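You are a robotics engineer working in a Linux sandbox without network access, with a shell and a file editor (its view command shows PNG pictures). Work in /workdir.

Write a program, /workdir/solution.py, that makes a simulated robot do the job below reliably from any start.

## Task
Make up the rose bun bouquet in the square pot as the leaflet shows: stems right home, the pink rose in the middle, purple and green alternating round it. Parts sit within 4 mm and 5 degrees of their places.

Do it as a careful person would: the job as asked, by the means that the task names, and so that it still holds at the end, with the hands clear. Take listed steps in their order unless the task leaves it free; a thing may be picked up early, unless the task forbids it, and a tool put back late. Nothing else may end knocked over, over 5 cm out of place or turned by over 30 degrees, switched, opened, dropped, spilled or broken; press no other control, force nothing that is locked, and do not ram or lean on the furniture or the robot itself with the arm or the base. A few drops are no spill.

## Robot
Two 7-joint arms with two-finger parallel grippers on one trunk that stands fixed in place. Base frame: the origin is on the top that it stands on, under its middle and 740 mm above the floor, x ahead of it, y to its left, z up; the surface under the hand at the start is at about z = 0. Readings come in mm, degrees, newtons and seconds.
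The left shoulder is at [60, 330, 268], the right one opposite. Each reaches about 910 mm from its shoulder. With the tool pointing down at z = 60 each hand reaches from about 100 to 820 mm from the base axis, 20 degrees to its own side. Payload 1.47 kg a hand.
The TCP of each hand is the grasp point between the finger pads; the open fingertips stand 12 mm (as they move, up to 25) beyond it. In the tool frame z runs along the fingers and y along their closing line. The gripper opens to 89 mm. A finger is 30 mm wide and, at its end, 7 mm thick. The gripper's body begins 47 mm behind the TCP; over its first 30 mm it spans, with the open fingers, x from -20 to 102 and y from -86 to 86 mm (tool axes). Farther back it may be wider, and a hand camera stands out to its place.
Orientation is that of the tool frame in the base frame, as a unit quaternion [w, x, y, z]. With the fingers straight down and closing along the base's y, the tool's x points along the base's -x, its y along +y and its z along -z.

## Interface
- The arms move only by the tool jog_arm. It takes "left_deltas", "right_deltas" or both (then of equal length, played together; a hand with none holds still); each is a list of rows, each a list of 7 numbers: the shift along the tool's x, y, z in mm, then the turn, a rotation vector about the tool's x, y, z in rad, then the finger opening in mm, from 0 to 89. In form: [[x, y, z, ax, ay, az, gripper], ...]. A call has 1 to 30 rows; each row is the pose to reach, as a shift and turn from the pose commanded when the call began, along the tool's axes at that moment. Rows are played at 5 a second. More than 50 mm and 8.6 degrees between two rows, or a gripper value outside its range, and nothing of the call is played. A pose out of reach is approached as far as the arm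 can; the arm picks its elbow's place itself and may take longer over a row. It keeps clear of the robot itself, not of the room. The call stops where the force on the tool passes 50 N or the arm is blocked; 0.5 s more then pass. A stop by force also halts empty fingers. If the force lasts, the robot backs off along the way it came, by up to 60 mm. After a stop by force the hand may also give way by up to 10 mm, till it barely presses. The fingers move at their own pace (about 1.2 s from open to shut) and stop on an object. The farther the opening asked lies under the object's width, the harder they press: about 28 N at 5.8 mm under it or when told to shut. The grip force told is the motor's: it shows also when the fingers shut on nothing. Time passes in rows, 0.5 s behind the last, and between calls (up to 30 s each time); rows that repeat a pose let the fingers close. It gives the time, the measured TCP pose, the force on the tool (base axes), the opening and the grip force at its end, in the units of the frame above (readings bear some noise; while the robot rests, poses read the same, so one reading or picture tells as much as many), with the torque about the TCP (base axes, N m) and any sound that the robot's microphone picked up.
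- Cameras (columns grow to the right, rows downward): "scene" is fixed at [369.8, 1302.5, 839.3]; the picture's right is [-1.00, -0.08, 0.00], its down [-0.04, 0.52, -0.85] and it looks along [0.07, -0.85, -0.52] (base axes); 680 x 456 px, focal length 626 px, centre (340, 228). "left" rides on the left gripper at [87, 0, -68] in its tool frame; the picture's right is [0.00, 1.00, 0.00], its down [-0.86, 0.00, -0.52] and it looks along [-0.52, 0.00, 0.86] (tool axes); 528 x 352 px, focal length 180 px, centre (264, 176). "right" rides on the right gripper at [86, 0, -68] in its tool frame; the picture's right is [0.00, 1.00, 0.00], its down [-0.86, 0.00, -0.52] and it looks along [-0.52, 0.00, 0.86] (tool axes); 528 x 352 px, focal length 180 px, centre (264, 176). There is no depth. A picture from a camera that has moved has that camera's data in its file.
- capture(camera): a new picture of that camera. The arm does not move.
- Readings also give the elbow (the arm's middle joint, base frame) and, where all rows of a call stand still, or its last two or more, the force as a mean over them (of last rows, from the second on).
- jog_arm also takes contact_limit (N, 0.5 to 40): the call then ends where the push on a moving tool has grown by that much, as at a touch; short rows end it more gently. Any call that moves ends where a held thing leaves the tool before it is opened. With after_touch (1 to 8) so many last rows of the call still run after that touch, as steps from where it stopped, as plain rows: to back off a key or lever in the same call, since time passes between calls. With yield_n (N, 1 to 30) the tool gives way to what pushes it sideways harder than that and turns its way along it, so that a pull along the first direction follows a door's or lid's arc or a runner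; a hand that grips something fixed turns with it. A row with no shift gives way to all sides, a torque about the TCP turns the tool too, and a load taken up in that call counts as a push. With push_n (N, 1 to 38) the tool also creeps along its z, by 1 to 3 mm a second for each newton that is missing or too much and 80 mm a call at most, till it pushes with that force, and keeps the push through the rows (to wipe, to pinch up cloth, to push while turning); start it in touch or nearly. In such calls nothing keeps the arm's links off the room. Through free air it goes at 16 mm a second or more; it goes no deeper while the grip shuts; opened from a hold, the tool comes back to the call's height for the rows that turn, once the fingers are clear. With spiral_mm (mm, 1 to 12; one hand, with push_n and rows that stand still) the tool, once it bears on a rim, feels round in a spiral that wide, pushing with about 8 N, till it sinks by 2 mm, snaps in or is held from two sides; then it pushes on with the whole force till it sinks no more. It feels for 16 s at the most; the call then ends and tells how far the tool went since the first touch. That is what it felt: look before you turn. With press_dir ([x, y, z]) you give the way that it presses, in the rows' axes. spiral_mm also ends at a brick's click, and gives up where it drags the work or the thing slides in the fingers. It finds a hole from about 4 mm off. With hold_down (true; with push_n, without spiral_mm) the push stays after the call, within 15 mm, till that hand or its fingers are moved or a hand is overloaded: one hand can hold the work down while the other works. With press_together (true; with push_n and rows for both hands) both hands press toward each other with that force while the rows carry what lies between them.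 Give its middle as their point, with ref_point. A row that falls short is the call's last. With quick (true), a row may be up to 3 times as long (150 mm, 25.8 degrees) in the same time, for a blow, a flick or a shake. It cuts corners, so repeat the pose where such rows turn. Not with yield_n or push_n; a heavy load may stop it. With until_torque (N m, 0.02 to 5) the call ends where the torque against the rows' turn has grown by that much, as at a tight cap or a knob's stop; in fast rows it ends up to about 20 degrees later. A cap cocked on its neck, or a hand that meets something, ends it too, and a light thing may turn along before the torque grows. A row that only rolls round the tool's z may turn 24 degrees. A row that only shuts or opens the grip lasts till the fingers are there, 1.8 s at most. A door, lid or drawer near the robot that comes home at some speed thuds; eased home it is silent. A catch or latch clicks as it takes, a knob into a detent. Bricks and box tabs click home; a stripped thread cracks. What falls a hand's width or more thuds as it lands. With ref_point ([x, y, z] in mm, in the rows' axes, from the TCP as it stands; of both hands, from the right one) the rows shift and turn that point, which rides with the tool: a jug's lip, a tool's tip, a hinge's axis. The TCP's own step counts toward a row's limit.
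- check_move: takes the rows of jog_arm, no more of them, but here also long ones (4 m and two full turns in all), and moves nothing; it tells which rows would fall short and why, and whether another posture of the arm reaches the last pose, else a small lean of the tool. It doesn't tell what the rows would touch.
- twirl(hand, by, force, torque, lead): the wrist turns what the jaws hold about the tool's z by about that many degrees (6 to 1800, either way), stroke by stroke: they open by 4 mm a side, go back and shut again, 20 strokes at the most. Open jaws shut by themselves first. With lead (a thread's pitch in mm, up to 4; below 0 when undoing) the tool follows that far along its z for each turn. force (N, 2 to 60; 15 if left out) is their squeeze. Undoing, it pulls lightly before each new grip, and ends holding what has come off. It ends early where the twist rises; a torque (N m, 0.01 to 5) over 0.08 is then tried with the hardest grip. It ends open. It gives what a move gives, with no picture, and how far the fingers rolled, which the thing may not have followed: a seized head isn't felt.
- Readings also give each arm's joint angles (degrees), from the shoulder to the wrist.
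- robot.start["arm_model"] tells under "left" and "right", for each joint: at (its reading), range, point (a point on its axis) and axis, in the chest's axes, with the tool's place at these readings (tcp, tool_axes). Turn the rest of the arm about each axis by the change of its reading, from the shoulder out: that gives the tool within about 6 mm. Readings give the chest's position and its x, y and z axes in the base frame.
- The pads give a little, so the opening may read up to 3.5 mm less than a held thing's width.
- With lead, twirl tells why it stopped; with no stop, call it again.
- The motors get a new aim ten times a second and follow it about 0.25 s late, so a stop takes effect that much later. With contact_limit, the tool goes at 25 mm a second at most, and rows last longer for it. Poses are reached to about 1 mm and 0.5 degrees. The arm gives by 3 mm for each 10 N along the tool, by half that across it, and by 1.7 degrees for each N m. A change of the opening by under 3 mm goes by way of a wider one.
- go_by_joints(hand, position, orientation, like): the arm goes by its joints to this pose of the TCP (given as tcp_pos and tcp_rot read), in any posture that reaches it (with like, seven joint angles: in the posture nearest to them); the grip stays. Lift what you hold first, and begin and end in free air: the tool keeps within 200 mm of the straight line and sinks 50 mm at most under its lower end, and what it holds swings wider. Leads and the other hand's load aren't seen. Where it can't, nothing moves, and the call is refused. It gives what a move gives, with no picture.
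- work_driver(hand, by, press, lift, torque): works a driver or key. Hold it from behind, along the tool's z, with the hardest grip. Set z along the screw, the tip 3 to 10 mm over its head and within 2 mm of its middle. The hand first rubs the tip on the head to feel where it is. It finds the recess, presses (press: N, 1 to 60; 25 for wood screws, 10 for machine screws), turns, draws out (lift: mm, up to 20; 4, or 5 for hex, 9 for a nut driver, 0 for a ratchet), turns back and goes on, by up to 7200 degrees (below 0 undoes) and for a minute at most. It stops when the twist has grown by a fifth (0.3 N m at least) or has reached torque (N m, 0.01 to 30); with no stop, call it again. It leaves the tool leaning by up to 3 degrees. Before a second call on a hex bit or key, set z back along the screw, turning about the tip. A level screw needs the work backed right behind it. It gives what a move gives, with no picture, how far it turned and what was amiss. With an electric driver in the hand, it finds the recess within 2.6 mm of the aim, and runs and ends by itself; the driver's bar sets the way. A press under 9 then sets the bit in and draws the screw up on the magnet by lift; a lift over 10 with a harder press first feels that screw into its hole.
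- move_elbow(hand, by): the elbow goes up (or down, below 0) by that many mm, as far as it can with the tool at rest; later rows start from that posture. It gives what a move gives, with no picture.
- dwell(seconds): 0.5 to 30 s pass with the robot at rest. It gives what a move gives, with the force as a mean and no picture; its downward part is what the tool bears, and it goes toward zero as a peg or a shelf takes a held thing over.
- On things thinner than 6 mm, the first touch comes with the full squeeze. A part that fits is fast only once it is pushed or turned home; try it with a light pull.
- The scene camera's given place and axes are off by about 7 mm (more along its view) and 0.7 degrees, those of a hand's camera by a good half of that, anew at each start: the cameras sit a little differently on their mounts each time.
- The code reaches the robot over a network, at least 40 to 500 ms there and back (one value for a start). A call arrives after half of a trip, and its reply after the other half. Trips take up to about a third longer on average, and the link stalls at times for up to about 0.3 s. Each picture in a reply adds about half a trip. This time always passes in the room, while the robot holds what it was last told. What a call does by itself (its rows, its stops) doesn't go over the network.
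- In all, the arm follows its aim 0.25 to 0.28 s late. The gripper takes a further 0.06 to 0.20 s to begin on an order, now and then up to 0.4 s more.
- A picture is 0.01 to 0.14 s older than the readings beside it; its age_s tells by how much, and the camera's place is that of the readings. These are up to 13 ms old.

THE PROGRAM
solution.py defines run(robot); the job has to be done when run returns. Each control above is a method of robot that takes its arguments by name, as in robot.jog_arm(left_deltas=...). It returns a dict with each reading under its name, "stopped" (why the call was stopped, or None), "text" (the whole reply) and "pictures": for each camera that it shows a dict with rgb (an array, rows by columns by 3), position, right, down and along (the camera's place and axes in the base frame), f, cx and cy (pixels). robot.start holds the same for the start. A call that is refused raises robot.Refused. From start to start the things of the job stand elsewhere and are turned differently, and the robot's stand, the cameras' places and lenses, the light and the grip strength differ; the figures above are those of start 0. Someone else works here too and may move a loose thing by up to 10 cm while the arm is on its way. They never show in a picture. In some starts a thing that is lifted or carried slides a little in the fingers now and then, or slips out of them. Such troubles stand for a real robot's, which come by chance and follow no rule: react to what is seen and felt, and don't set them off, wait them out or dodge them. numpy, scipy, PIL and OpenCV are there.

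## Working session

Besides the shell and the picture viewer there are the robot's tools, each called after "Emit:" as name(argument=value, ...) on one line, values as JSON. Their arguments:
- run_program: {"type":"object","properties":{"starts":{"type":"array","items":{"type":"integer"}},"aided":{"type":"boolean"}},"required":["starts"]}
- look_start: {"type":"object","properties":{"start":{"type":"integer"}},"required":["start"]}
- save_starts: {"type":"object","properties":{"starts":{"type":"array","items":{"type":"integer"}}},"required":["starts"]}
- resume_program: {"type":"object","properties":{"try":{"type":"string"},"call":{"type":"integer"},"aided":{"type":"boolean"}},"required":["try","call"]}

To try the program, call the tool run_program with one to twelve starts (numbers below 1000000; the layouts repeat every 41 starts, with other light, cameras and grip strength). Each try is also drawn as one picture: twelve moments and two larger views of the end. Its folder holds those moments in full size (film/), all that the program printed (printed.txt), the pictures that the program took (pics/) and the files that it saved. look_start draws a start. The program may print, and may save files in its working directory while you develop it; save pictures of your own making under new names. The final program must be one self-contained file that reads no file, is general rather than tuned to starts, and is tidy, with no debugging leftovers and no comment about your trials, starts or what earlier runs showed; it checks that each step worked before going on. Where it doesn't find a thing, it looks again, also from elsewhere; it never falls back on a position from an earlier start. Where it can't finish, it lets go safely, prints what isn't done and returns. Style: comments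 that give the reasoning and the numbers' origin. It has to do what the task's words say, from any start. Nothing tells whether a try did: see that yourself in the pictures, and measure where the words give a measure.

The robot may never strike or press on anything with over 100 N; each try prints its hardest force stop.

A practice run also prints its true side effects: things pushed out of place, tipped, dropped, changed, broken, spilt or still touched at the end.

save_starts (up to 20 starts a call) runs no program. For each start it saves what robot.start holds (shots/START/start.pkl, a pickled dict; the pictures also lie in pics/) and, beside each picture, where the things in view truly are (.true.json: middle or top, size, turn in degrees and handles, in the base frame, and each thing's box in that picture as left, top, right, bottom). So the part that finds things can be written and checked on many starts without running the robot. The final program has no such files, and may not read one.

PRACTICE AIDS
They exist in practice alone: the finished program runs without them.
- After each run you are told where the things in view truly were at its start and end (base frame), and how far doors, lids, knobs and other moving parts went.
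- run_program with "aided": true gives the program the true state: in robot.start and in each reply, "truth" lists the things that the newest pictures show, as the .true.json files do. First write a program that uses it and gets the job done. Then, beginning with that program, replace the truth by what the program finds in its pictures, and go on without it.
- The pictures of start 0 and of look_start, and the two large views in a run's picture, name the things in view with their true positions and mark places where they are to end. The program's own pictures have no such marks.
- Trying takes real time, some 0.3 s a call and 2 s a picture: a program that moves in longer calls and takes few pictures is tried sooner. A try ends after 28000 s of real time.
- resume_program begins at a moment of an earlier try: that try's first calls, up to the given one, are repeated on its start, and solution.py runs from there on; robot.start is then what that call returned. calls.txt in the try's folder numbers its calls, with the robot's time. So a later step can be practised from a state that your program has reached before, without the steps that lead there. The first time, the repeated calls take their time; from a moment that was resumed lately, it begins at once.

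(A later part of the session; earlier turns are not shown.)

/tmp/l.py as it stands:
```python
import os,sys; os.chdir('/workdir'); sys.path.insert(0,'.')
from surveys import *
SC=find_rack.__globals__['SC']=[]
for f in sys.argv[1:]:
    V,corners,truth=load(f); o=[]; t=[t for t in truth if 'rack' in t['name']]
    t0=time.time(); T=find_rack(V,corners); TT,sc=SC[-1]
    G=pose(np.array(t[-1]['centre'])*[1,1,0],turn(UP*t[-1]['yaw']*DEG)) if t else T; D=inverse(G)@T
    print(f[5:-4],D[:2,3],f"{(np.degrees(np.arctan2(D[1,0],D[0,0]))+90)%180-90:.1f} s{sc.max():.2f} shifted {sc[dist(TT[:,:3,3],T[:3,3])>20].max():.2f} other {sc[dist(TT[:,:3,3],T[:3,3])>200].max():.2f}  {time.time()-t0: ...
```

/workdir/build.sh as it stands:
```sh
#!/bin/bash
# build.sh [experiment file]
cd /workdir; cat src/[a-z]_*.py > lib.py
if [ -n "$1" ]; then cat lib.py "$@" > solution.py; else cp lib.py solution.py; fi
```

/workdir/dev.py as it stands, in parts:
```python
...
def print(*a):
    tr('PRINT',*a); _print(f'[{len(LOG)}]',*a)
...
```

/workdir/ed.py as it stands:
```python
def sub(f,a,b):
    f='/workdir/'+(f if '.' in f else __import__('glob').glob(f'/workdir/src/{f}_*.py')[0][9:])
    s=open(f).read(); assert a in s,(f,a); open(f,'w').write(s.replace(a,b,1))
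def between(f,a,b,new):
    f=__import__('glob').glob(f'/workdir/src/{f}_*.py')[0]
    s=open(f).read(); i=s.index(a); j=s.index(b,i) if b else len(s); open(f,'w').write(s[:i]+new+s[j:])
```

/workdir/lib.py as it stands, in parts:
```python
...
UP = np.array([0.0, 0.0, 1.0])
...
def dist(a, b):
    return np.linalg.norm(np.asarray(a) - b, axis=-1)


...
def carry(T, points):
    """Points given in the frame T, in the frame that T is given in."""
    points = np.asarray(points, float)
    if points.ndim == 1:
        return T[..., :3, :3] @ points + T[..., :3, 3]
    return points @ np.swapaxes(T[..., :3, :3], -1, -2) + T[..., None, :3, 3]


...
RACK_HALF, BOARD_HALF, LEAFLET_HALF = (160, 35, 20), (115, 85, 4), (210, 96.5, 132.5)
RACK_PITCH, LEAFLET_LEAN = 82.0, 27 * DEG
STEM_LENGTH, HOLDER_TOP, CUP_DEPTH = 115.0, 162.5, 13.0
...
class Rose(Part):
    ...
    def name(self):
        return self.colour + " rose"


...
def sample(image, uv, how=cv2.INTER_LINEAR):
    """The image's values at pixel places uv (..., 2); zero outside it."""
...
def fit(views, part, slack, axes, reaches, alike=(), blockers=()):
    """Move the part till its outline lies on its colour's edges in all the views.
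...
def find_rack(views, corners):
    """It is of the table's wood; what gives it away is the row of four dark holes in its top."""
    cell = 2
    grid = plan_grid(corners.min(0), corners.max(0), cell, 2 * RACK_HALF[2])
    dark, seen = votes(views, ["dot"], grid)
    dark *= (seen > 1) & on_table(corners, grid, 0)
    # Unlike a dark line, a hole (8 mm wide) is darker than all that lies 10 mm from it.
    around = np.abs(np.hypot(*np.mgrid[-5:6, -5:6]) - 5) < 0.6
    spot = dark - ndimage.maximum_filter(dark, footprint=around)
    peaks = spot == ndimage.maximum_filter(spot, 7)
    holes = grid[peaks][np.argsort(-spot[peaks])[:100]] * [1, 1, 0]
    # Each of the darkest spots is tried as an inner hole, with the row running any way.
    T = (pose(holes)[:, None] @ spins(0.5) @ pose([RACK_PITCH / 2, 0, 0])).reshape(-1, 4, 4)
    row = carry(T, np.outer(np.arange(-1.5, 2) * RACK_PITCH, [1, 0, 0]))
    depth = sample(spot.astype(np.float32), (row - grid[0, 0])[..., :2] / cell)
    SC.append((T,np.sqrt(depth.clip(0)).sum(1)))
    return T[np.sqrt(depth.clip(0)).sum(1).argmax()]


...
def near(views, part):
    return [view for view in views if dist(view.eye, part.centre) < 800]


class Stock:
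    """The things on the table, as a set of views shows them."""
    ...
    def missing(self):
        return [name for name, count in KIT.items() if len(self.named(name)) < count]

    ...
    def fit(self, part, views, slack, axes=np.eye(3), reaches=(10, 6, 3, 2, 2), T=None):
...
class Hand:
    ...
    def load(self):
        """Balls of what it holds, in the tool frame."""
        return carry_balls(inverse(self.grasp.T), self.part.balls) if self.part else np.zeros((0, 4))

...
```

```bash
cd /workdir; cat src/j_room.py src/k_plan.py
```

```text
# ------------------------------------------------------------------ looking

class Room:
    """What is known of the surroundings, and the looking that finds it out."""

    def __init__(self, robot):
        self.hands = [Hand(robot, name, self) for name in HANDS]
        self.hands[0].other, self.hands[1].other = self.hands[::-1]
        self.feet = np.array([hand.arm.foot for hand in self.hands])
        self.rng = np.random.default_rng(0)
        self.corners, self.walls, self.stock, self.views = None, [], None, []

    def solids(self, *but):
        # Till they are found, things may stand anywhere; the tallest, a plant, is 300 mm high.
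        things = self.stock.solids(*but) if self.stock else [Blanket(300, self.feet)]
        return [TABLE] + MAST + self.walls + things

    def survey(self):
        """Find all things from high up; where one is missing, look from more places."""
        first = self.stock is None
        for hand in self.hands:
            self.rise(hand)
        self.views = self.first_look() if first else []
        for more in (10 if first else 14, 8, 8):
            self.stock = None
            self.look_round(more)
            if first:
                calibrate(self.views)
                self.corners, self.walls = find_table(self.views, self.feet)
            self.stock = Stock(self.views, self.corners)
            if not self.stock.missing():
                return

    def rise(self, hand):
        """Bring the empty hand up over everything, straight up as far as that way is free."""
        T = shifted(hand.T, np.outer(np.arange(0, max(400 - hand.T[2, 3], 1), 15), UP))
        q, free = hand.arm.track(T, np.tile(hand.q, (len(T), 1)))
        if self.stock:
            gap = np.minimum(*hand.clearances(q, hand.balls(), hand.obstacles()))
            free &= gap > min(gap[0] - 2, 10)
        steps = np.cumprod(free).sum()
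        if steps > 1:
            hand.line(T[steps - 1], 30)
        if self.stock and hand.T[2, 3] < 350:
            self.make_way(hand, [])
        hand.grip(OPEN)

    def first_look(self):
        """Turn each wrist round: that shows the table and the walls, with the arms still."""
        views = []
        for hand in self.hands:
            for roll in np.radians([135, 45, -45, -135]) * (1 if hand.q[6] > 0 else -1):
                with suppress(Hitch):
                    hand.go(np.r_[hand.q[:6], roll])
                    views.append(hand.look())
        self.corners, self.walls = find_table(views, self.feet)
        return views

    def high_postures(self, hand, spots):
        """Poses and postures with the fingers pointing down, high over the spots."""
        n = len(spots)
        T = pose(spots + UP * self.rng.uniform(355, 420, (n, 1)),
                 frame(np.tile(-UP, (n, 1)), heading(self.rng.uniform(0, 2 * np.pi, n))))
        T = T[hand.arm.in_reach(T)]
        index, q = hand.arm.postures(T, 1)
        return T[index], q

    def look_round(self, more):
        """Add views from high up, each where it shows most of what has been seen least."""
        cells = plan_grid(self.corners.min(0), self.corners.max(0), 50).reshape(-1, 3)
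        cells = cells[on_table(self.corners, cells, 10) & (dist(cells[:, None], self.feet).min(1) < 900)]

        def worth(view, points):
            return view.sees(points) * np.minimum(1, (520 / dist(points, view.eye)) ** 4)

        stations = {}
        for hand in self.hands:
            view = hand.blank_view()
            T, q = self.high_postures(hand, self.rng.choice(cells, 300))
            stations[hand] = q, np.array([worth(view, carry(view.tool @ back, cells)) for back in inverse(T)])
        for _ in range(more):
            cover = sum((worth(view, cells) for view in self.views), np.zeros(len(cells)))
            # Each camera needs seven views or so to be calibrated.
            gain = {hand: shows @ np.exp(-cover / 1.5) / (1 + hand.cost(q) / 3)
                    * (1 + (sum(view.camera is hand.camera for view in self.views) < 7))
                    for hand, (q, shows) in stations.items()}
            for hand in sorted(self.hands, key=lambda hand: -gain[hand].max()):
                k = hand.go_to_best(stations[hand][0], -gain[hand])
                if k is not None:
                    self.views.append(hand.look())
                    stations[hand][1][k] = 0
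                    break

    def make_way(self, hand, places):
        """Take this arm up, and out of the way that the other needs to work at the places."""
        shoulder = hand.other.arm.foot + 450 * UP
        lanes = [np.linspace(place + 350 * UP, end, 8) for place in places for end in (place, shoulder)]
        lanes = [Balls(np.c_[lane, np.zeros(len(lane))]) for lane in lanes]

        def crowding(q):
            balls = np.array([hand.shape(posture) for posture in q])
            return (330 - clearance(balls[:, 8:], lanes, 330)) / 30

        n = 150
        spots = hand.arm.foot + heading(self.rng.uniform(0, 2 * np.pi, n)) * self.rng.uniform(300, 480, (n, 1))
        q = self.high_postures(hand, spots)[1]
        cost = crowding(q) + hand.cost(q)
        if hand.T[2, 3] < 350 or crowding([hand.q])[0] > 1.5:
            hand.go_to_best(q, cost)

    def view_of(self, hand, part, earlier=()):
        """A close picture in which the part is in plain sight, from another side than the earlier ones."""
        n, marks, view = 500, carry(part.T, part.marks), hand.blank_view()
        aim = marks.mean(0)
        R = frame(-UP + self.rng.normal(0, 0.4, (n, 3)) * (1, 1, 0), heading(self.rng.uniform(0, 2 * np.pi, n)))
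        # The part is to appear in the middle of the picture's upper half, which the fingers leave free.
        ray = np.c_[self.rng.uniform(-0.6, 0.6, n), self.rng.uniform(-0.55, 0, n), np.ones(n)]
        far = self.rng.uniform(170, 330, n)
        T = pose(aim - (R @ carry(CAMERA, unit(ray) * far[:, None])[..., None])[..., 0], R)
        keep = hand.arm.in_reach(T) & (clearance(carry_balls(T, hand.balls()), hand.obstacles()) > 27)
        index, q = hand.arm.postures(T[keep], 1)
        T, far = T[keep][index], far[keep][index]
        eyes = carry(T, CAMERA[:3, 3])
        rays = marks[:, None] + unit(eyes[:, None] - marks)[:, :, None] * np.geomspace(8, 160, 8)[:, None]
        rays = np.concatenate([rays, 0 * rays[..., :1]], 3).reshape(-1, 8, 4)
        seen = (clearance(rays, self.solids(part, hand.part), 1) > 0).reshape(-1, len(marks))
        seen &= view.sees(carry(view.tool @ inverse(T), marks))
        cost = 8 * (1 - seen.mean(1)) + far / 80 + 0.5 * hand.cost(q) + 0.1 * np.abs(q - hand.q).sum(1)
        for other in earlier:
            cost += 4 * np.maximum(1 - angle_between(eyes - aim, other.eye - aim) / (55 * DEG), 0)
        if hand.go_to_best(q, cost) is None:
            raise Hitch(f"the {hand.name} hand cannot get a look at the {part.name}")
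        return hand.look()

    def close_views(self, hand, part):
        """Two close pictures of a part, or four of a rose that does not look upright in those."""
        views = [self.view_of(hand, part)]
        views.append(self.view_of(hand, part, views))
        if isinstance(part, Rose) and (part.tilt > 35 * DEG or self.stock.fit(part, views, ANY_WAY).share < 0.87):
            for _ in range(2):
                with suppress(Hitch):
                    views.append(self.view_of(hand, part, views))
        return views

    def seek(self, part, views):
        """Fit a part to close pictures. From afar its direction may have been misjudged, so others are tried."""
        stock = self.stock
        standing = isinstance(part, (Pot, Holder)) and part.tilt < 2 * DEG
        result = stock.fit(part, views, SLIDING if standing else ANY_WAY)
        if isinstance(part, Stem) and part.seat is None and result.share < 0.75:
            guesses = [result.T] + stalk_guesses(views, carry(part.T, 106 * UP), STEM_LENGTH)
            return max((stock.fit(part, views, ANY_WAY, T=T) for T in guesses), key=lambda r: r.seen * r.share)
        if isinstance(part, Rose) and len(views) > 2:
            turned = np.vstack([[np.eye(4)], Rose.tumbles]) @ pose(-part.middle * UP)
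            others = (stock.fit(part, views, ANY_WAY, reaches=(5, 3, 2), T=T)
                      for T in pose(part.moved_to(result.T).centre) @ turned)
            # Most roses stand, so a fallen one has to fit clearly better.
            return max([result, *others], key=lambda r: r.share + 0.06 * (r.T[2, 2] > 0.8))
        return result

    def measure(self, part, views):
        """Correct a part's pose from close pictures."""
        result = self.seek(part, views)
        if result.share < GOOD_SHARE + 0.1 * part.roughness:
            self.stock.keep_off(part)
            raise Trouble(f"the {part.name} is not where it was")
        self.stock.put_at(part, result.T)

    def study(self, hand, part):
        """Measure a part's pose, and those of its loose neighbours, from two close pictures."""
        views = self.close_views(hand, part)
        self.measure(part, views)
        for other in self.stock.parts:
            if other not in (part, hand.part) and other.seat is None and dist(other.centre, part.centre) < 130:
                result = self.stock.fit(other, views, SLIDING)
                if result.share > 0.6 and result.seen > 130:
                    self.stock.put_at(other, result.T)

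    def has_moved(self, part, view):
        """Whether one picture shows that the part has left its place; None if it shows too little of it."""
        result = self.stock.fit(part, [view], SLIDING)
        if result.seen < 40:
            return None
        # One picture alone may be 2.5 mm off.
        shift = dist(carry(result.T, part.marks), carry(part.T, part.marks)).max()
        return bool(result.share < GOOD_SHARE or shift > 4 + part.roughness)

# ------------------------------------------------------------------ planning a transfer

APPROACH, LIFT, RETREAT = 70.0, 90.0, 60.0

# A straight way in and out again: the tool's pose at contact, the fingers' opening when they are
# off the part, the posture in which the way in begins, and the shift that leads out.
Stroke = namedtuple("Stroke", "cost hand grasp T opening q way_out")
NO_STROKE = Stroke(np.inf, *[None] * 6)


def cheapest(strokes):
    return min(strokes, key=lambda stroke: stroke.cost, default=NO_STROKE)


def best_stroke(hand, grasp, T, opening, legs, solids):
    """The best of the tool poses T, each with its straight legs (shift, balls, balls at its far end)."""
    gap = np.where(hand.arm.in_reach(T), FAR, 0)
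    for shift, balls, far_balls in legs:
        for share in (0, 0.12, 0.3, 0.5, 0.75, 1):
            live = gap > 2
            at = carry_balls(shifted(T, share * shift)[live], far_balls if share > 0.7 else balls)
            # The far end is where free moves begin, and those are less exact.
            gap[live] = np.minimum(gap[live], clearance(at, solids, 15) - 5 * share ** 2)
    index, q = hand.arm.postures(T[gap > 2])
    if not len(q):
        return NO_STROKE
    index = np.flatnonzero(gap > 2)[index]
    ends, worst = [], 0
    for shift, balls, _ in legs:
        at = q
        for share in (0, 0.5, 1):
            at, reached = hand.arm.track(shifted(T, share * shift)[index], at)
            link_gap = hand.link_clearance(at, balls, solids)
            cost = hand.cost(at) + 30 / np.maximum(link_gap, 1)
            worst = np.maximum(worst, np.where(reached & (link_gap > 8), cost, np.inf))
        ends.append(at)
    # Gaps beyond 8 mm are well over what the pictures and the arm can be off by.
    cost = worst + 12 / np.minimum(gap[index], 8)
    k = cost.argmin()
    if cost[k] == np.inf:
        return NO_STROKE
    return Stroke(cost[k], hand, grasp, T[index[k]], opening, ends[0][k],
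                  np.broadcast_to(legs[1][0], (len(T), 3))[index[k]])


def plan_pick(hand, part, grasp, solids):
    """Come in along the fingers, shut them, and lift: straight up, or from under something, back as well."""
    T = part.T @ part.symmetry @ grasp.T
    back = -T[:, :3, 2]
    held = hand_balls(grasp.width)
    loaded = np.vstack([held, carry_balls(inverse(grasp.T), part.balls)])
    if part.tilt < 35 * DEG:  # it may stand in a hole or a cup
        ways = [(18, part.T[:3, 2], 0), (9, part.T[:3, 2], 1.5)] + [(9, back, 2)] * isinstance(part, Rose)
    else:
        ways = [(18, UP, 0), (9, UP, 1.5), (9, back, 2)]
    for play, way_out, cost in ways:
        wide = hand_balls(grasp.width + play)
        stroke = best_stroke(hand, grasp, T, grasp.width + play,
                             [(APPROACH * back, wide, wide), (LIFT * way_out, held, loaded)], solids)
        if stroke.hand:
            return stroke._replace(cost=stroke.cost + cost + grasp.cost)
    return NO_STROKE


def plan_put(hand, part, grasp, goal, way_in, solids):
    """Bring the part to the goal from way_in beside it, open a little, and draw back along the fingers."""
    T = goal @ part.symmetry @ grasp.T
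    held, wide = hand_balls(grasp.width), hand_balls(grasp.width + 9)
    loaded = np.vstack([held, carry_balls(inverse(grasp.T), part.balls)])
    legs = [(way_in, held, loaded), (-RETREAT * T[:, :3, 2], wide, wide)]
    return best_stroke(hand, grasp, T, grasp.width + 9, legs, solids)


# A place in the bouquet: the part that takes the new one up, and the new one's pose in its frame.
Place = namedtuple("Place", "base offset")
# What to do with a part: pick it so, then fit it to the place or (rest not None) lay it down so.
Plan = namedtuple("Plan", "cost part pick place rest")
NO_PLAN = Plan(np.inf, *[None] * 4)


def plan_fit(hand, part, grasp, place, solids):
    goal = place.base.T @ place.offset @ pose(part.spare * UP)
    return plan_put(hand, part, grasp, goal, part.entry * goal[:3, 2], solids)


def resting_poses(room, part):
    """Poses in which the part could be laid down in the open."""
    spots = room.stock.free_spots(part, 40 if isinstance(part, Rose) else 85)
    spots = spots[np.abs(dist(spots[:, None], room.feet).min(1) - 420) < 220]
    for k in range(200 * bool(len(spots))):
        spot = spots[int(len(spots) * room.rng.uniform() ** 3)]
        yield pose(spot, turn(UP * room.rng.uniform(0, 2 * np.pi))) @ part.rests[k // 50 % len(part.rests)]


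def plan_relay(room, part, picks, fits, solids):
    """Lay the part down so that it can be picked again for one of the fits (strokes), by either hand."""
    plans = []
    for rest in resting_poses(room, part):
        second = min((fit.cost + plan_pick(fit.hand, part.moved_to(rest), fit.grasp, solids(fit.hand, part)).cost
                      for fit in fits), default=0)
        for pick in picks * bool(second < np.inf):
            put = plan_put(pick.hand, part, pick.grasp, rest, LIFT * UP, solids(pick.hand, part))
            if put.cost < np.inf:
                plans.append(Plan(pick.cost + put.cost + second, part, pick, None, rest))
                break
        if len(plans) >= 6:
            break
    return min(plans, key=lambda plan: plan.cost, default=NO_PLAN)


def plan_transfer(room, parts, places, hands, solids):
    """The next thing to do toward getting one of the parts into one of the places.

    The hardest place goes first, while there is a choice of parts for it.
    """
    fits = [[plan_fit(hand, parts[0], grasp, place, solids(hand, *parts)) for hand in room.hands
             for grasp in parts[0].grasps if grasp.exact] for place in places]
    place, fits = max(zip(places, fits), key=lambda pair: np.nan_to_num(cheapest(pair[1]).cost, posinf=0))
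    fits = sorted((fit for fit in fits if fit.cost < np.inf), key=lambda fit: fit.cost + fit.grasp.cost)
    direct = [Plan(pick.cost + fit.cost, part, pick, place, None)
              for part in parts if not isinstance(part, Rose) or room.stock.stands_flat(part)
              for fit in fits if fit.hand in hands
              for pick in [plan_pick(fit.hand, part, fit.grasp, solids(fit.hand, part))] if pick.hand]
    best = min(direct, key=lambda plan: plan.cost, default=NO_PLAN)
    # A transfer without any difficulty costs about 5.
    if best.cost < 12 or not fits:
        return best
    picks = {part: sorted((plan_pick(hand, part, grasp, solids(hand, part)) for hand in hands
                           for grasp in part.grasps), key=lambda pick: pick.cost) for part in parts}
    for part in sorted(parts, key=lambda part: picks[part][0].cost):
        relay = plan_relay(room, part, [pick for pick in picks[part][:5] if pick.cost < np.inf],
                           fits[:3], solids) if picks[part][0].cost < np.inf else NO_PLAN
        if relay.cost < best.cost + 3:
            return relay._replace(place=place)
    return best
```

```bash
cd /workdir; cat src/m_job.py; cat dev.py; cat surveys.py; cat svtest.py; cat rp.py
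```

```text
# ------------------------------------------------------------------ the job

# The task allows 4 mm; the pictures measure to about 1 mm.
TOLERANCE = 3.0
MOST_SETBACKS, MOST_TRANSFERS = 25, 60


class Job:
    def __init__(self, robot):
        self.room = Room(robot)

    @property
    def stock(self):
        return self.room.stock

    def next_step(self):
        """The leaflet's first step that is not done: the name of the part wanted, and its places."""
        stock = self.stock
        if not stock.begun:
            return "holder", [Place(pot, IN_POT) for pot in stock.named("pot")]
        stems = [stock.taken(seat) for seat in STEM_SEATS]
        if not all(stems):
            return "stem", [Place(stock.holder, seat) for seat, stem in zip(STEM_SEATS, stems) if not stem]
        roses = [stock.taken(seat @ IN_CUP) for seat in STEM_SEATS]
        for colour in ("green", "purple"):
            # Colours alternate: the next cup must not have this one, nor the opposite cup the other.
            places = [Place(stems[k], IN_CUP) for k in range(4) if not roses[k] and all(
                (rose.colour == colour) == ((k - i) % 2 == 0) for i, rose in enumerate(roses) if rose)]
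            if places:
                return colour + " rose", places
        return None if stock.taken(ON_TOP) else ("pink rose", [Place(stock.holder, ON_TOP)])

    def transfer(self, name, places):
        """Fit one such part, or lay one out so that it can be fitted next."""
        room = self.room
        parts = [part for part in self.stock.named(name) if part.seat is None]
        if not parts or not places:
            raise Trouble(f"the {name if places else 'pot'} is not to be found")
        # One that sits badly in its place is put right before anything else.
        for part, place in product(parts, places):
            if dist(part.centre, carry(place.base.T @ place.offset, part.middle * UP)) < 35:
                parts, places = [part], [place]
                break
        # For the first choice the other arm counts as out of the way, but for its shoulder.
        plan = plan_transfer(room, parts, places, room.hands,
                             lambda hand, *but: room.solids(*but) + hand.other.shoulder())
        if not plan.part:
            raise Trouble(f"there is no way to get a {name} into its place")
        hand, part, base = plan.pick.hand, plan.part, plan.place.base
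        room.make_way(hand.other, [part.centre, base.centre] + ([] if plan.rest is None else [plan.rest[:3, 3]]))
        hand.grip(OPEN)
        if isinstance(base, Pot):
            room.study(hand, base)
        room.study(hand, part)
        plan = plan_transfer(room, [part], [plan.place], [hand], lambda h, *but: (
            h.obstacles(*but) if h is hand else room.solids(*but) + hand.shoulder()))
        if not plan.part:
            raise Hitch(f"seen from close by, the {hand.name} hand cannot take the {name}")
        self.pick(part, plan.pick)
        if plan.rest is None:
            self.fit(hand, plan.place)
        else:
            self.lay_down(hand, plan.rest)

    def pick(self, part, stroke):
        hand = stroke.hand
        hand.grip(stroke.opening)
        hand.go(stroke.q)
        entry = hand.T
        try:
            # Someone may move it up to the last moment, so it is looked at before and after the way in.
            if self.room.has_moved(part, hand.look()):
                raise Hitch(f"the {part.name} has shifted")
            hand.reach(stroke.T, 5, contact_limit=8)
            if self.room.has_moved(part, hand.look()):
                raise Hitch(f"the {part.name} has shifted")
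            hand.grip(stroke.grasp.width - part.squeeze)
            if not hand.grips(stroke.grasp):
                raise Trouble(f"the fingers shut to {hand.width:.0f} mm, which is not the {part.name}")
        except Trouble:
            hand.shunned.append(stroke.q)
            hand.grip(stroke.opening)
            hand.line(entry)
            raise
        # The fingers have centred it between them.
        T = inverse(part.T) @ hand.T
        off = carry(inverse(T), stroke.grasp.T[2, 3] * UP)[1]
        hand.part, hand.grasp = part, stroke.grasp._replace(T=T @ pose([0, off, 0]))
        hand.bias = np.eye(4)
        if part.roughness:
            # The turn of its petals makes it seem up to 5 mm off; that is noted before it can slide.
            view = hand.look()
            hand.bias = hand.grasp.T @ inverse(view.tool) @ self.fit_load(hand, view)[1].T
        hand.reach(shifted(hand.T, stroke.way_out), 12)
        self.watch_load(hand)

    def fit_load(self, hand, view):
        """The pose in which the held part should appear in the hand's own picture, and the fit to that picture."""
        T = view.tool @ inverse(hand.grasp.T) @ hand.bias
        # Nothing of the robot comes between the camera and what the fingers hold.
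        return T, self.stock.fit(hand.part, [View(view.picture, view.camera)], IN_FINGERS, view.tool[:3, :3], T=T)

    def watch_load(self, hand, least=0.0):
        """Take a picture, and see in it how the part lies in the fingers now. Returns the view.

        A shift by less than least (mm) is put down to the picture.
        """
        part, view = hand.part, hand.look()
        expected, result = self.fit_load(hand, view)
        if not hand.grips(hand.grasp) or result.share < GOOD_SHARE:
            raise Trouble(f"the {part.name} has slipped")
        if dist(part.moved_to(result.T).centre, part.moved_to(expected).centre) > max(least, part.roughness):
            part.T = result.T @ inverse(hand.bias)
            hand.grasp = hand.grasp._replace(T=inverse(part.T) @ view.tool)
        return view

    def stroke_to(self, hand, place):
        stroke = plan_fit(hand, hand.part, hand.grasp, place, hand.obstacles())
        if not stroke.hand:
            raise Hitch(f"as it is held, the {hand.part.name} cannot be fitted")
        return stroke

    def fit(self, hand, place):
        """Put the held part into its place, right home."""
        room, stock, part = self.room, self.stock, hand.part
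        root = stock.holder if stock.begun else place.base
        # Stop high over the place first, to see that the pot still stands there.
        q = self.stroke_to(hand, place).q
        heights = np.array([120, 80, 40])
        q, reached = hand.arm.track(shifted(hand.arm.forward(q), np.outer(heights, UP)), np.tile(q, (3, 1)))
        hand.go_to_best(q[reached], -heights[reached])
        in_doubt = room.has_moved(root, self.watch_load(hand)) is not False
        for _ in range(3):
            if in_doubt:
                room.study(hand, root)
            if self.insert(hand, place, root):
                break
            in_doubt = True
        else:
            raise Trouble(f"the {part.name} does not go into its place")
        self.let_go(hand)
        part.checked = False
        if isinstance(part, Holder):
            part.T = root.T @ place.offset
            stock.seat(part, np.eye(4))
            stock.seat(root, inverse(IN_POT))
        else:
            stock.seat(part, place.base.seat @ place.offset)

    def insert(self, hand, place, root):
        """One go at the place. Tells whether the part is home; if not, it has been drawn back."""
        part, stroke = hand.part, self.stroke_to(hand, place)
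        hand.go(stroke.q)
        # The part's turn about its own axis stays as planned while the rest is corrected.
        seat = stroke.T @ inverse(stroke.grasp.T) @ pose(-part.spare * UP)
        # How far the part is from the camera is known least well, so a miss is most likely this way.
        across = unit(np.cross(stroke.T[:3, 1], seat[:3, 2]))

        def over(height, aside=0.0):
            return shifted(seat @ pose(height * UP) @ hand.grasp.T, aside * across)

        def short():
            if not hand.grips(hand.grasp):
                raise Trouble(f"the {part.name} has slipped")
            return carry(inverse(seat), part.T[:3, 3])[2]

        home = False
        try:
            if hand.line(over(part.depth + 12), 5, contact_limit=6):
                return False
            if self.room.has_moved(root, self.watch_load(hand, 2.5)):
                return False
            for aside in (0, 3, -3):
                hand.reach(over(part.depth + 6, aside))
                if not hand.line(over(-8, aside), 3, contact_limit=4):
                    return False
                if short() < max(part.depth - 8, part.spare + 1):
                    break
                hand.reach(over(part.depth + 6, aside))
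            else:
                return False
            if isinstance(part, Stem) or short() > part.spare + 2:
                hand.press(-seat[:3, 2], part.push)
            home = -6 < short() < part.spare + 5
            return home
        finally:
            if not home:
                hand.line(over(part.entry), 12)

    def let_go(self, hand):
        opening, hand.part = hand.width + 9, None
        hand.grip(opening)
        hand.line(hand.T @ pose(-RETREAT * UP), 12)

    def lay_down(self, hand, rest=None):
        """Lay the held part down in that pose, or else wherever there is room."""
        part = hand.part

        def strokes(rests):
            found = (plan_put(hand, part, hand.grasp, rest, LIFT * UP, hand.obstacles()) for rest in rests)
            return (stroke for stroke in found if stroke.hand)

        stroke = cheapest(strokes([] if rest is None else [rest]))
        if not stroke.hand:
            self.room.make_way(hand.other, [part.centre])
            stroke = cheapest(islice(strokes(resting_poses(self.room, part)), 6))
        if not stroke.hand:
            raise Hitch(f"there is no room to lay the {part.name} down")
        hand.go(stroke.q)
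        with suppress(Trouble):
            self.watch_load(hand)
        goal = stroke.T @ inverse(stroke.grasp.T) @ hand.grasp.T
        hand.line(shifted(goal, -6 * UP), 4, contact_limit=4)
        if not hand.grips(hand.grasp):
            raise Trouble(f"the {part.name} has slipped")
        self.let_go(hand)
        self.stock.put_at(part, stroke.T @ inverse(stroke.grasp.T))

    def inspect(self):
        """See from close by that each fitted part sits in its place; one that does not counts as loose."""
        room, stock = self.room, self.stock
        # A stem that bears a rose is judged by the rose, and the pot by the holder.
        fitted = [part for part in stock.parts if part.seat is not None and not isinstance(part, Pot)
                  and not (isinstance(part, Stem) and stock.taken(part.seat @ IN_CUP))]

        def misplaced(part, result):
            # A rose that is down in its cup is held to its place by the wall, with 2.5 mm of play,
            # and its petals make it seem up to 2.5 mm further off.
            off = carry(inverse(part.T), part.moved_to(result.T).centre) - part.middle * UP
            return (result.share < GOOD_SHARE or abs(off[2]) > TOLERANCE + part.roughness
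                    or np.hypot(*off[:2]) > TOLERANCE + 2 * part.roughness or result.T[:3, 2] @ part.T[:3, 2] < 0.9)

        for _ in range(len(fitted)):
            part = next((part for part in fitted if not part.checked), None)
            if not part:
                return
            hand = min(room.hands, key=lambda hand: dist(hand.T[:3, 3], part.centre))
            room.make_way(hand.other, [part.centre])
            views = room.close_views(hand, part)
            room.measure(stock.holder, views)
            result = room.seek(part, views)
            if result.share < GOOD_SHARE:
                raise Trouble(f"the {part.name} is not in its place")
            if misplaced(part, result):
                stock.unseat(part, result.T)
                raise Hitch(f"the {part.name} does not sit right")
            part.checked = True
            # Whatever else looks disturbed in these pictures gets a look of its own.
            for other in fitted:
                if other is not part:
                    result = stock.fit(other, views, ANY_WAY)
                    other.checked &= not (result.seen > 100 and misplaced(other, result))

    def free_hands(self):
        """Lay down what is still held; what has slipped out has to be found again."""
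        for hand in self.room.hands:
            if hand.part:
                hand.grip(hand.opening)
                if hand.grips(hand.grasp):
                    self.lay_down(hand)
                else:
                    self.stock.parts.remove(hand.part)
                    hand.part = None
                    raise Trouble(f"the {hand.name} hand has lost its load")

    def work(self):
        """Do the leaflet's steps till all are done, or the setbacks are too many."""
        stale, setbacks = True, 0
        for _ in range(MOST_TRANSFERS):
            try:
                self.free_hands()
                if stale:
                    self.room.survey()
                    stale = False
                self.inspect()
                step = self.next_step()
                if not step:
                    return True
                self.transfer(*step)
            except Trouble as trouble:
                print(f"Setback: {trouble}.")
                stale, setbacks = stale or not isinstance(trouble, Hitch), setbacks + 1
                if setbacks == MOST_SETBACKS:
                    break
        return False

    def leave(self):
        """Let go of everything and take the hands up."""
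        for hand in self.room.hands:
            with suppress(Trouble):
                if hand.part and hand.grips(hand.grasp):
                    with suppress(Trouble):
                        self.lay_down(hand)
                if hand.part:
                    # There is no better place than right under the hand.
                    hand.line(shifted(hand.T, -hand.T[2, 3] * UP), contact_limit=4)
                    self.let_go(hand)
                self.room.rise(hand)

    def open_points(self):
        """The parts that have not been seen to sit in their places."""
        parts = self.stock.parts if self.stock else []
        left = {name: count - sum(part.name == name and part.seat is not None for part in parts)
                for name, count in KIT.items() if name != "pot"}
        return [f"{count} x {name}" for name, count in left.items() if count] or ["the last inspection"]


def run(robot):
    job = Job(robot)
    done = job.work()
    job.leave()
    print("The bouquet is made up." if done else "Not done: " + ", ".join(job.open_points()) + ".")

import pickle,time,traceback
np.set_printoptions(suppress=True,precision=1,linewidth=200)
TR=[]; LOG=[]; TRUTH=[[]]
def tr(*a): TR.append(f'[{len([1 for k,r in LOG if not isinstance(r,str)])}] '+' '.join(map(str,a)))
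class Rec:
    def __init__(s,r): s.r=r; s.start=r.start; s.Refused=r.Refused; s.n=0
    def __getattr__(s,k):
        f=getattr(s.r,k)
        def g(**kw):
            try: r=f(**kw)
            except s.Refused as e:
                LOG.append((k,str(e))); tr('REFUSED',k,e,{a:np.round(b,1).tolist() if a!='hand' else b for a,b in kw.items() if 'delt' not in a}); raise
            q=dict(r)
            if r.get('pictures'): q['pictures']={c:{a:b for a,b in p.items() if a!='rgb'} for c,p in r['pictures'].items()}
            LOG.append((k,q))
            if r.get('truth'): TRUTH[0]=r['truth']
            if k=='capture': tr('  pic',s.n,kw['camera']); s.n+=1
            else:
                h=kw.get('hand') or ('left' if 'left_deltas' in kw else 'right')
                extra=[l[:230].replace('the force on the tool changed by as much as was asked; the commanded pose now lies on the row\'s line, as far along as the tool got','touch') for l in r['text'].split('\n') if l and not l.startswith(('time','left_','right_','chest','left joints','right joints'))]
                if extra or 'contact_limit' in kw or 'push_n' in kw: tr('  ',k,h,r[h+'_tcp_pos'],'F',r[h+'_ft_force'],'w',r[h+'_width'],r[h+'_finger_force'],extra or '')
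            return r
        return g
def truth_err(name,T,part):
    best=''
    ts=[t for t in TRUTH[0] if {'pot':'gift','holder':'holder','stem':'cupped'}.get(name,name.split()[0]+' steamed') in t['name']]
    if ts:
        c=carry(T,UP*{'pot':43.5,'holder':81.7,'stem':57.5}.get(name,20.8)); t=min(ts,key=lambda t:dist(t['centre'],c))
        best=f"err {c-t['centre']} tilt {np.degrees(angle_between(T[:3,2],UP)):.1f}/{t['tilt']}"
    return best
_fit=Stock.fit
def fit_(self,part,views,slack,*a,**k):
    r=_fit(self,part,views,slack,*a,**k)
    if len(views)<5:
        d=inverse(k.get('T',part.T))@r.T
        tr('    fit',part.name,len(views),'H' if slack is IN_FINGERS else 'S' if slack is SLIDING else 'A',f'{r.share:.2f}/{r.seen}','moved',part.moved_to(r.T).centre-part.moved_to(k.get('T',part.T)).centre,f'{np.degrees(np.linalg.norm(turn_of(d[:3,:3]))):.1f}',truth_err(part.name,r.T,part))
    return r
Stock.fit=fit_
def wrap(cls,name,before=None,after=None):
    f=getattr(cls,name) if isinstance(cls,type) else cls[name]
    def g(*a,**k):
        if before: tr(name,before(*a,**k))
        t=time.process_time(); r=f(*a,**k)
        if after: tr(name,'->',after(r,*a,**k),f'{time.process_time()-t:.1f}s')
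        return r
    setattr(cls,name,g) if isinstance(cls,type) else cls.__setitem__(name,g)
def lean(g): return f'{np.degrees(np.arctan2(-g.T[2,0],-g.T[2,2])):.0f}/{g.width:.0f}'
wrap(globals(),'plan_transfer',after=lambda p,*a:f"{p.part.name} {p.part.centre} cost {p.cost:.1f} {p.pick.hand.name} {lean(p.pick.grasp)} open {p.pick.opening} "+('direct' if p.rest is None else f'relay {p.rest[:3,3]}') if p.part else 'NONE')
wrap(Room,'survey',after=lambda r,s:f"{len(s.views)} views, walls {len(s.walls)}, missing {s.stock.missing()} "+' '.join(f"{p.name[:3]}{'*' if p.seat is not None else ''}{p.centre.round()}" for p in s.stock.parts))
for n in ('pick','fit','lay_down','insert','inspect','leave'): wrap(Job,n,before=lambda *a:'')
_print=print
def print(*a):
    tr('PRINT',*a); _print(f'[{len(LOG)}]',*a)
_run=run
def run(robot):
    t=time.process_time()
    try: _run(Rec(robot))
    except BaseException:
        tr(traceback.format_exc()); _print(traceback.format_exc()[-600:])
    open('trace.txt','w').write('\n'.join(TR)); pickle.dump((robot.start,LOG),open('log.pkl','wb'))
    _print('cpu',round(time.process_time()-t))
# surveys.py: cache every survey of the given runs as v/sv/<run>_<call>.pkl ; load(f) gives views, corners, truth
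import sys,pickle,glob,os,re,time
exec(open('/workdir/lib.py').read()); np.set_printoptions(suppress=True,precision=1,linewidth=220)
def P(run): return [f for f in sorted(glob.glob(f'runs/{run}/pics/*.png'),key=lambda f:int(os.path.basename(f).split('_')[0])) if not os.path.basename(f).startswith('000')]
def walk(run):
    """yields (call, view) for each capture, with calibrated cameras; the room is kept up to date"""
    s,L=pickle.load(open(f'runs/{run}/log.pkl','rb')); L=[(k,r) for k,r in L if not isinstance(r,str)]; files=P(run)
    class R:
        start=s
        def capture(self,camera): return self.r
    rb=R(); room=Room(rb); i=0; out=[]
    for n,(k,r) in enumerate(L):
        if k!='capture':
            for h in room.hands:
                if h.name+'_tcp_pos' in r: h.read(r)
            continue
        c=list(r['pictures'])[0]; i+=1
        if c=='scene': continue
        rb.r=dict(r,pictures={c:dict(r['pictures'][c],rgb=cv2.imread(files[i-1])[...,::-1].copy())})
        v=room.hands[HANDS.index(c)].look(); v.truth=r.get('truth') or []; v.call=n+1; v.hand=c; v.n=i-1; out.append(v)
    return room,out
def load(f):
    d=pickle.load(open(f,'rb')); cams={}
    for h,(m,c,o) in d['cams'].items(): cam=cams[h]=Camera.__new__(Camera); cam.mount,cam.cast,cam.offset=m,c,o
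    return [View(p,cams[h],w,b) for p,h,w,b in d['views']],d['corners'],d['truth']
if __name__=='__main__':
  os.makedirs('v/sv',exist_ok=True)
  for run in sys.argv[1:]:
    room,V=walk(run)
    try: S=[(int(a),int(b)) for a,b in re.findall(r'\[(\d+)\] survey -> (\d+) views',open(f'runs/{run}/trace.txt').read())]
    except FileNotFoundError: S=[(V[min(len(V),18)-1].call,min(len(V),18))]
    for j,(call,n) in enumerate(S):
        W=[v for v in V if v.call<=call][-n:]
        if j==0: calibrate(W); corners,_=find_table(W,room.feet)
        truth={(t['name'],tuple(t['centre'])):t for v in W for t in v.truth}
        pickle.dump(dict(cams={h.name:(h.camera.mount,h.camera.cast,h.camera.offset) for h in room.hands},views=[(v.picture,v.hand,v.width,v.body) for v in W],corners=corners,truth=list(truth.values())),open(f'v/sv/{run}_{call}.pkl','wb'))
    print(run,S,flush=True)
from surveys import *
for f in sorted(glob.glob('v/sv/*.pkl')) if len(sys.argv)<2 else sys.argv[1:]:
    V,corners,truth=load(f); o=[]
    for name,look,sym in (('leaflet',LEAFLET_LOOK,360),('board',BOARD_LOOK,180),('rack',RACK_LOOK,180)):
        T,sc=find_rectangle(V,look,sym,corners); t=[t for t in truth if name in t['name']]
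        if t: t=t[-1]; G=pose(np.array(t['centre'])*[1,1,0],turn(UP*t['yaw']*DEG)); D=inverse(G)@T; o.append(f"{name} {D[:2,3]} {(np.degrees(np.arctan2(D[1,0],D[0,0]))+sym/2)%sym-sym/2:.1f} s{sc:.2f}")
    print(f[5:-4],len(V),*o,flush=True)
import sys,importlib.util
from replay import replayer
def rp(run,until,path=None):
    """replay up to call number `until`; returns (module, job)"""
    sp=importlib.util.spec_from_file_location('sol',path or f'runs/{run}/solution.py'); m=importlib.util.module_from_spec(sp); sp.loader.exec_module(m)
    R=replayer(run); R.until=until; job=m.Job(R)
    try: job.work()
    except R.Stop: pass
    except Exception as e: print('EXC',repr(e))
    return m,job
```

```bash
cd /workdir; python3 - <<'E'
import json,glob,numpy as np
for d in sorted(glob.glob('shots/*'))[:30]:
    f=glob.glob(d+'/pics/*scene*.true.json')
    if not f: continue
    T=json.load(open(f[0])); T=T if isinstance(T,list) else T.get('things',T)
    r=[t for t in T if 'rack' in t['name']]
    if not r: continue
    r=r[0]; a=np.radians(r['yaw']); R=np.array([[np.cos(a),np.sin(a)],[-np.sin(a),np.cos(a)]])
    print(d,r.get('size'),[ (np.round(R@(np.array(t['centre'][:2])-r['centre'][:2]),1).tolist(),t.get('tilt')) for t in T if 'cupped' in t['name'] and t.get('tilt',0)<20])
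E
```

```text
shots/0 [320.0, 70.0, 40.0] []
shots/1 [320.0, 70.0, 40.0] [([43.8, -0.0], 1), ([126.6, -0.7], 2)]
shots/10 [320.0, 70.0, 40.0] [([44.1, 0.0], 1)]
shots/11 [320.0, 70.0, 40.0] [([98.0, 37.0], 5)]
shots/13 [320.0, 70.0, 40.0] [([-43.8, -1.4], 2)]
shots/14 [320.0, 70.0, 40.0] [([-43.1, -0.7], 2), ([127.3, -2.8], 2)]
shots/17 [320.0, 70.0, 40.0] []
shots/18 [320.0, 70.0, 40.0] [([-43.9, -1.3], 2), ([126.6, -2.3], 2)]
shots/19 [320.0, 70.0, 40.0] []
shots/2 [320.0, 70.0, 40.0] []
shots/20 [320.0, 70.0, 40.0] []
shots/21 [320.0, 70.0, 40.0] [([43.8, -0.0], 1)]
shots/23 [320.0, 70.0, 40.0] [([-43.2, -0.6], 2)]
shots/25 [320.0, 70.0, 40.0] []
shots/28 [320.0, 70.0, 40.0] [([-43.6, -0.5], 2), ([43.6, 0.5], 1), ([126.8, -0.7], 2)]
shots/3 [320.0, 70.0, 40.0] [([44.0, -1.2], 1), ([126.1, -2.8], 2)]
shots/4 [320.0, 70.0, 40.0] [([126.6, -1.5], 2)]
shots/5 [320.0, 70.0, 40.0] [([44.0, -0.5], 1)]
shots/7 [320.0, 70.0, 40.0] []
shots/8 [320.0, 70.0, 40.0] [([-43.8, -1.4], 2)]
shots/9 [320.0, 70.0, 40.0] [([-43.1, -1.5], 2), ([43.9, -0.6], 1)]
```

```bash
cd /workdir; python3 - <<'E'
from ed import *
sub('c','RACK_PITCH, LEAFLET_LEAN = 82.0','RACK_PITCH, LEAFLET_LEAN = 83.5')
sub('f','depth = sample(spot.astype(np.float32),','depth = sample(ndimage.uniform_filter(ndimage.maximum_filter(spot, 3), 3).astype(np.float32),')
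E
./build.sh; F=(v/sv/*.pkl); python3 /tmp/l.py "${F[@]:0:10}" & python3 /tmp/l.py "${F[@]:10}"; wait
```

```text
013_start26_202 [-1.2 -1.8] 0.0 s3.23 shifted 2.51 other 1.51  0.7s
013_start26_44 [-0.7 -0.3] 0.0 s2.57 shifted 2.14 other 1.29  0.8s
014_start1_45 [ 0.  -0.7] -0.0 s3.14 shifted 2.44 other 1.60  1.5s
013_start26_447 [-0.7 -1.9] -0.5 s3.26 shifted 2.61 other 1.36  1.0s
015_start0_107 [0.4 0.6] 0.5 s3.58 shifted 2.73 other 1.40  1.2s
015_start0_229 [-0.4 -0.6] 0.5 s3.35 shifted 2.58 other 1.51  1.0s
013_start26_596 [-0.7 -0.3] 0.0 s3.05 shifted 2.46 other 1.12  1.3s
013_start26_631 [-0.7 -1.9] -0.5 s3.47 shifted 2.64 other 1.33  0.7s
015_start0_365 [-0.4 -0.6] 0.5 s3.47 shifted 2.84 other 1.51  1.1s
013_start26_714 [-1.3 -0.1] -0.5 s3.31 shifted 2.57 other 1.38  0.7s
015_start0_487 [-0.4 -0.6] 0.5 s3.26 shifted 2.55 other 1.28  1.2s
013_start26_867 [-0.7 -1.9] -0.5 s3.10 shifted 2.38 other 1.37  1.2s
013_start26_959 [-0.7 -1.9] -0.5 s3.19 shifted 2.45 other 1.46  0.6s
015_start0_51 [-0.4 -0.6] 0.5 s3.26 shifted 2.57 other 1.56  1.3s
014_start10_48 [0. 0.] 0.0 s3.41 shifted 2.56 other 1.36  1.3s
015_start0_764 [-0.7 -1. ] 0.5 s3.47 shifted 2.64 other 1.58  1.1s
014_start14_47 [ 0.7 -0.7] -1.0 s3.10 shifted 2.36 other 1.64  1.4s
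015_start0_862 [-0.4 -0.6] 0.5 s3.21 shifted 2.45 other 1.44  1.6s
015_start26_44 [-0.7 -0.6] 0.5 s2.61 shifted 2.11 other 1.21  0.7s
```

```bash
cd /workdir; sed -i '/SC.append/d' src/f_find.py; ./build.sh; cat > svtest.py <<'E'
from surveys import *
KEY={'pot':'gift','holder':'holder','stem':'cupped'}
_bf=Stock.best_fit
def bf(self,guesses,views,slack,reaches):
    r=_bf(self,guesses,views,slack,reaches)
    if r:
        f=self.fit(r,near(views,r),slack,reaches=(2,)); r.q=f'{f.share:.2f}/{f.seen}'
    return r
Stock.best_fit=bf
for f in sorted(glob.glob('v/sv/*.pkl')) if len(sys.argv)<2 else sys.argv[1:]:
    V,corners,truth=load(f); t0=time.time(); S=Stock(V,corners); o=[]
    for p in S.parts:
        ts=[t for t in truth if KEY.get(p.name,p.name.split()[0]+' steamed') in t['name']]
        c=carry(p.T,UP*{'pot':43.5,'holder':81.7,'stem':57.5}.get(p.name,20.8)); e=min([dist(t['centre'],c) for t in ts],default=-1)
        o.append(f"{p.name[:3]}{'*' if p.seat is not None else ''} {e:.0f}"+(f"({p.q})" if hasattr(p,'q') else ''))
    print(f[5:-4],len(V),f'{time.time()-t0:.0f}s',S.missing(),*o,flush=True)
E
F=(v/sv/*.pkl); python3 svtest.py "${F[@]:0:10}" > /tmp/a.txt & python3 svtest.py "${F[@]:10}" > /tmp/b.txt; wait; cat /tmp/a.txt /tmp/b.txt
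```

```text
013_start26_202 14 13s [] hol* 0 pot* 1 ste* 1 ste 1(0.80/418) ste 1(0.63/345) ste 1(0.71/462) gre 1(0.99/220) gre 3(1.00/129) pur 2(1.00/218) pur 2(1.00/240) pin 2(1.00/190)
013_start26_44 18 15s [] hol 1(0.83/1851) pot 1(0.85/1186) ste 3(0.67/393) ste 4(0.70/453) ste 1(0.78/404) ste 1(0.66/500) gre 1(1.00/365) gre 2(0.99/354) pur 2(1.00/352) pur 2(0.99/286) pin 1(0.99/350)
013_start26_447 22 12s [] hol* 1 pot* 1 ste* 2 ste* 1 ste* 1 ste* 1 gre* 4 gre 3(1.00/276) pur 2(1.00/307) pur 2(0.93/447) pin 2(1.00/260)
013_start26_596 30 16s [] hol* 1 pot* 1 ste* 2 ste* 1 ste* 1 ste* 1 gre* 4 gre 5(0.94/324) pur 2(0.95/597) pur 2(1.00/467) pin 2(1.00/332)
013_start26_631 14 8s [] hol* 1 pot* 1 ste* 1 ste* 1 ste* 1 ste* 1 gre* 4 gre 6(0.91/166) pur 2(1.00/251) pur 2(0.92/232) pin 1(0.99/291)
013_start26_714 14 9s [] hol* 1 pot* 1 ste* 2 ste* 1 ste* 1 ste* 1 gre* 4 gre 6(0.91/201) pur 2(0.98/210) pur 2(0.93/384) pin 1(0.98/236)
013_start26_867 30 15s [] hol* 1 pot* 1 ste* 2 ste* 1 ste* 1 ste* 1 gre* 4 gre 5(0.92/359) pur 2(1.00/503) pur 2(0.95/594) pin 2(1.00/564)
013_start26_959 14 9s [] hol* 1 pot* 1 ste* 2 ste* 1 ste* 1 ste* 1 gre* 4 gre 6(0.90/214) pur 2(1.00/225) pur 2(0.93/235) pin 1(1.00/214)
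014_start10_48 18 17s [] hol 0(0.76/2104) pot 1(0.93/1367) ste 2(0.68/374) ste 1(0.83/879) ste 1(0.78/599) ste 1(0.68/336) gre 2(0.98/387) gre 2(0.99/389) pur 1(1.00/487) pur 2(0.99/515) pin 2(1.00/467)
014_start14_47 18 20s [] hol 1(0.83/2232) pot 1(0.85/1534) ste 2(0.78/686) ste 2(0.69/398) ste 2(0.68/435) ste 1(0.74/400) gre 1(1.00/357) gre 1(1.00/328) pur 2(0.99/438) pur 2(0.99/537) pin 3(0.99/387)
014_start1_45 18 17s [] hol 0(0.86/1642) pot 0(0.80/1313) ste 1(0.60/352) ste 3(0.73/488) ste 2(0.76/526) ste 1(0.70/565) gre 1(1.00/382) gre 1(0.99/371) pur 2(0.99/341) pur 1(0.99/431) pin 2(0.98/484)
015_start0_107 14 17s [] hol 1(0.77/1682) pot 1(0.75/1078) ste 1(0.80/312) ste 1(0.81/251) ste 1(0.77/388) ste 1(0.69/365) gre 1(0.97/264) gre 2(0.99/377) pur 2(1.00/384) pur 2(0.99/325) pin 1(0.98/395)
015_start0_229 14 16s [] hol* 1 pot* 1 ste 1(0.72/531) ste 1(0.76/277) ste 1(0.69/386) ste 0(0.75/561) gre 1(0.99/282) gre 2(1.00/275) pur 2(1.00/359) pur 2(0.98/359) pin 1(0.99/333)
015_start0_365 14 13s [] hol* 1 pot* 1 ste* 0 ste 1(0.74/480) ste 1(0.63/537) ste 0(0.68/598) gre 1(0.98/285) gre 2(1.00/320) pur 2(1.00/323) pur 2(0.95/349) pin 1(0.93/354)
015_start0_487 14 13s [] hol* 1 pot* 1 ste* 0 ste* 1 ste* 0 ste 1(0.58/491) gre 3(0.98/270) gre 2(1.00/279) pur 2(0.98/230) pur 2(0.91/341) pin 1(0.99/298)
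015_start0_51 18 17s [] hol 1(0.83/2218) pot 1(0.76/1441) ste 2(0.70/401) ste 1(0.61/572) ste 1(0.69/683) ste 1(0.64/314) gre 1(0.97/277) gre 2(1.00/308) pur 2(0.99/398) pur 2(0.99/433) pin 1(1.00/386)
015_start0_764 14 10s [] hol* 1 pot* 1 ste* 1 ste* 1 ste* 2 ste* 1 gre* 2 pur* 3 gre* 4 pur* 3 pin 8(0.87/304)
015_start0_862 22 14s [] hol* 1 pot* 1 ste* 1 ste* 1 ste* 1 ste* 0 gre* 2 pur* 3 gre* 4 pur* 3 pin 9(0.86/537)
015_start26_44 18 17s [] hol 1(0.83/1836) pot 1(0.83/1187) ste 3(0.65/398) ste 4(0.70/459) ste 1(0.79/416) ste 1(0.65/510) gre 2(0.99/366) gre 2(0.98/354) pur 2(1.00/353) pur 2(1.00/286) pin 1(0.99/350)
```

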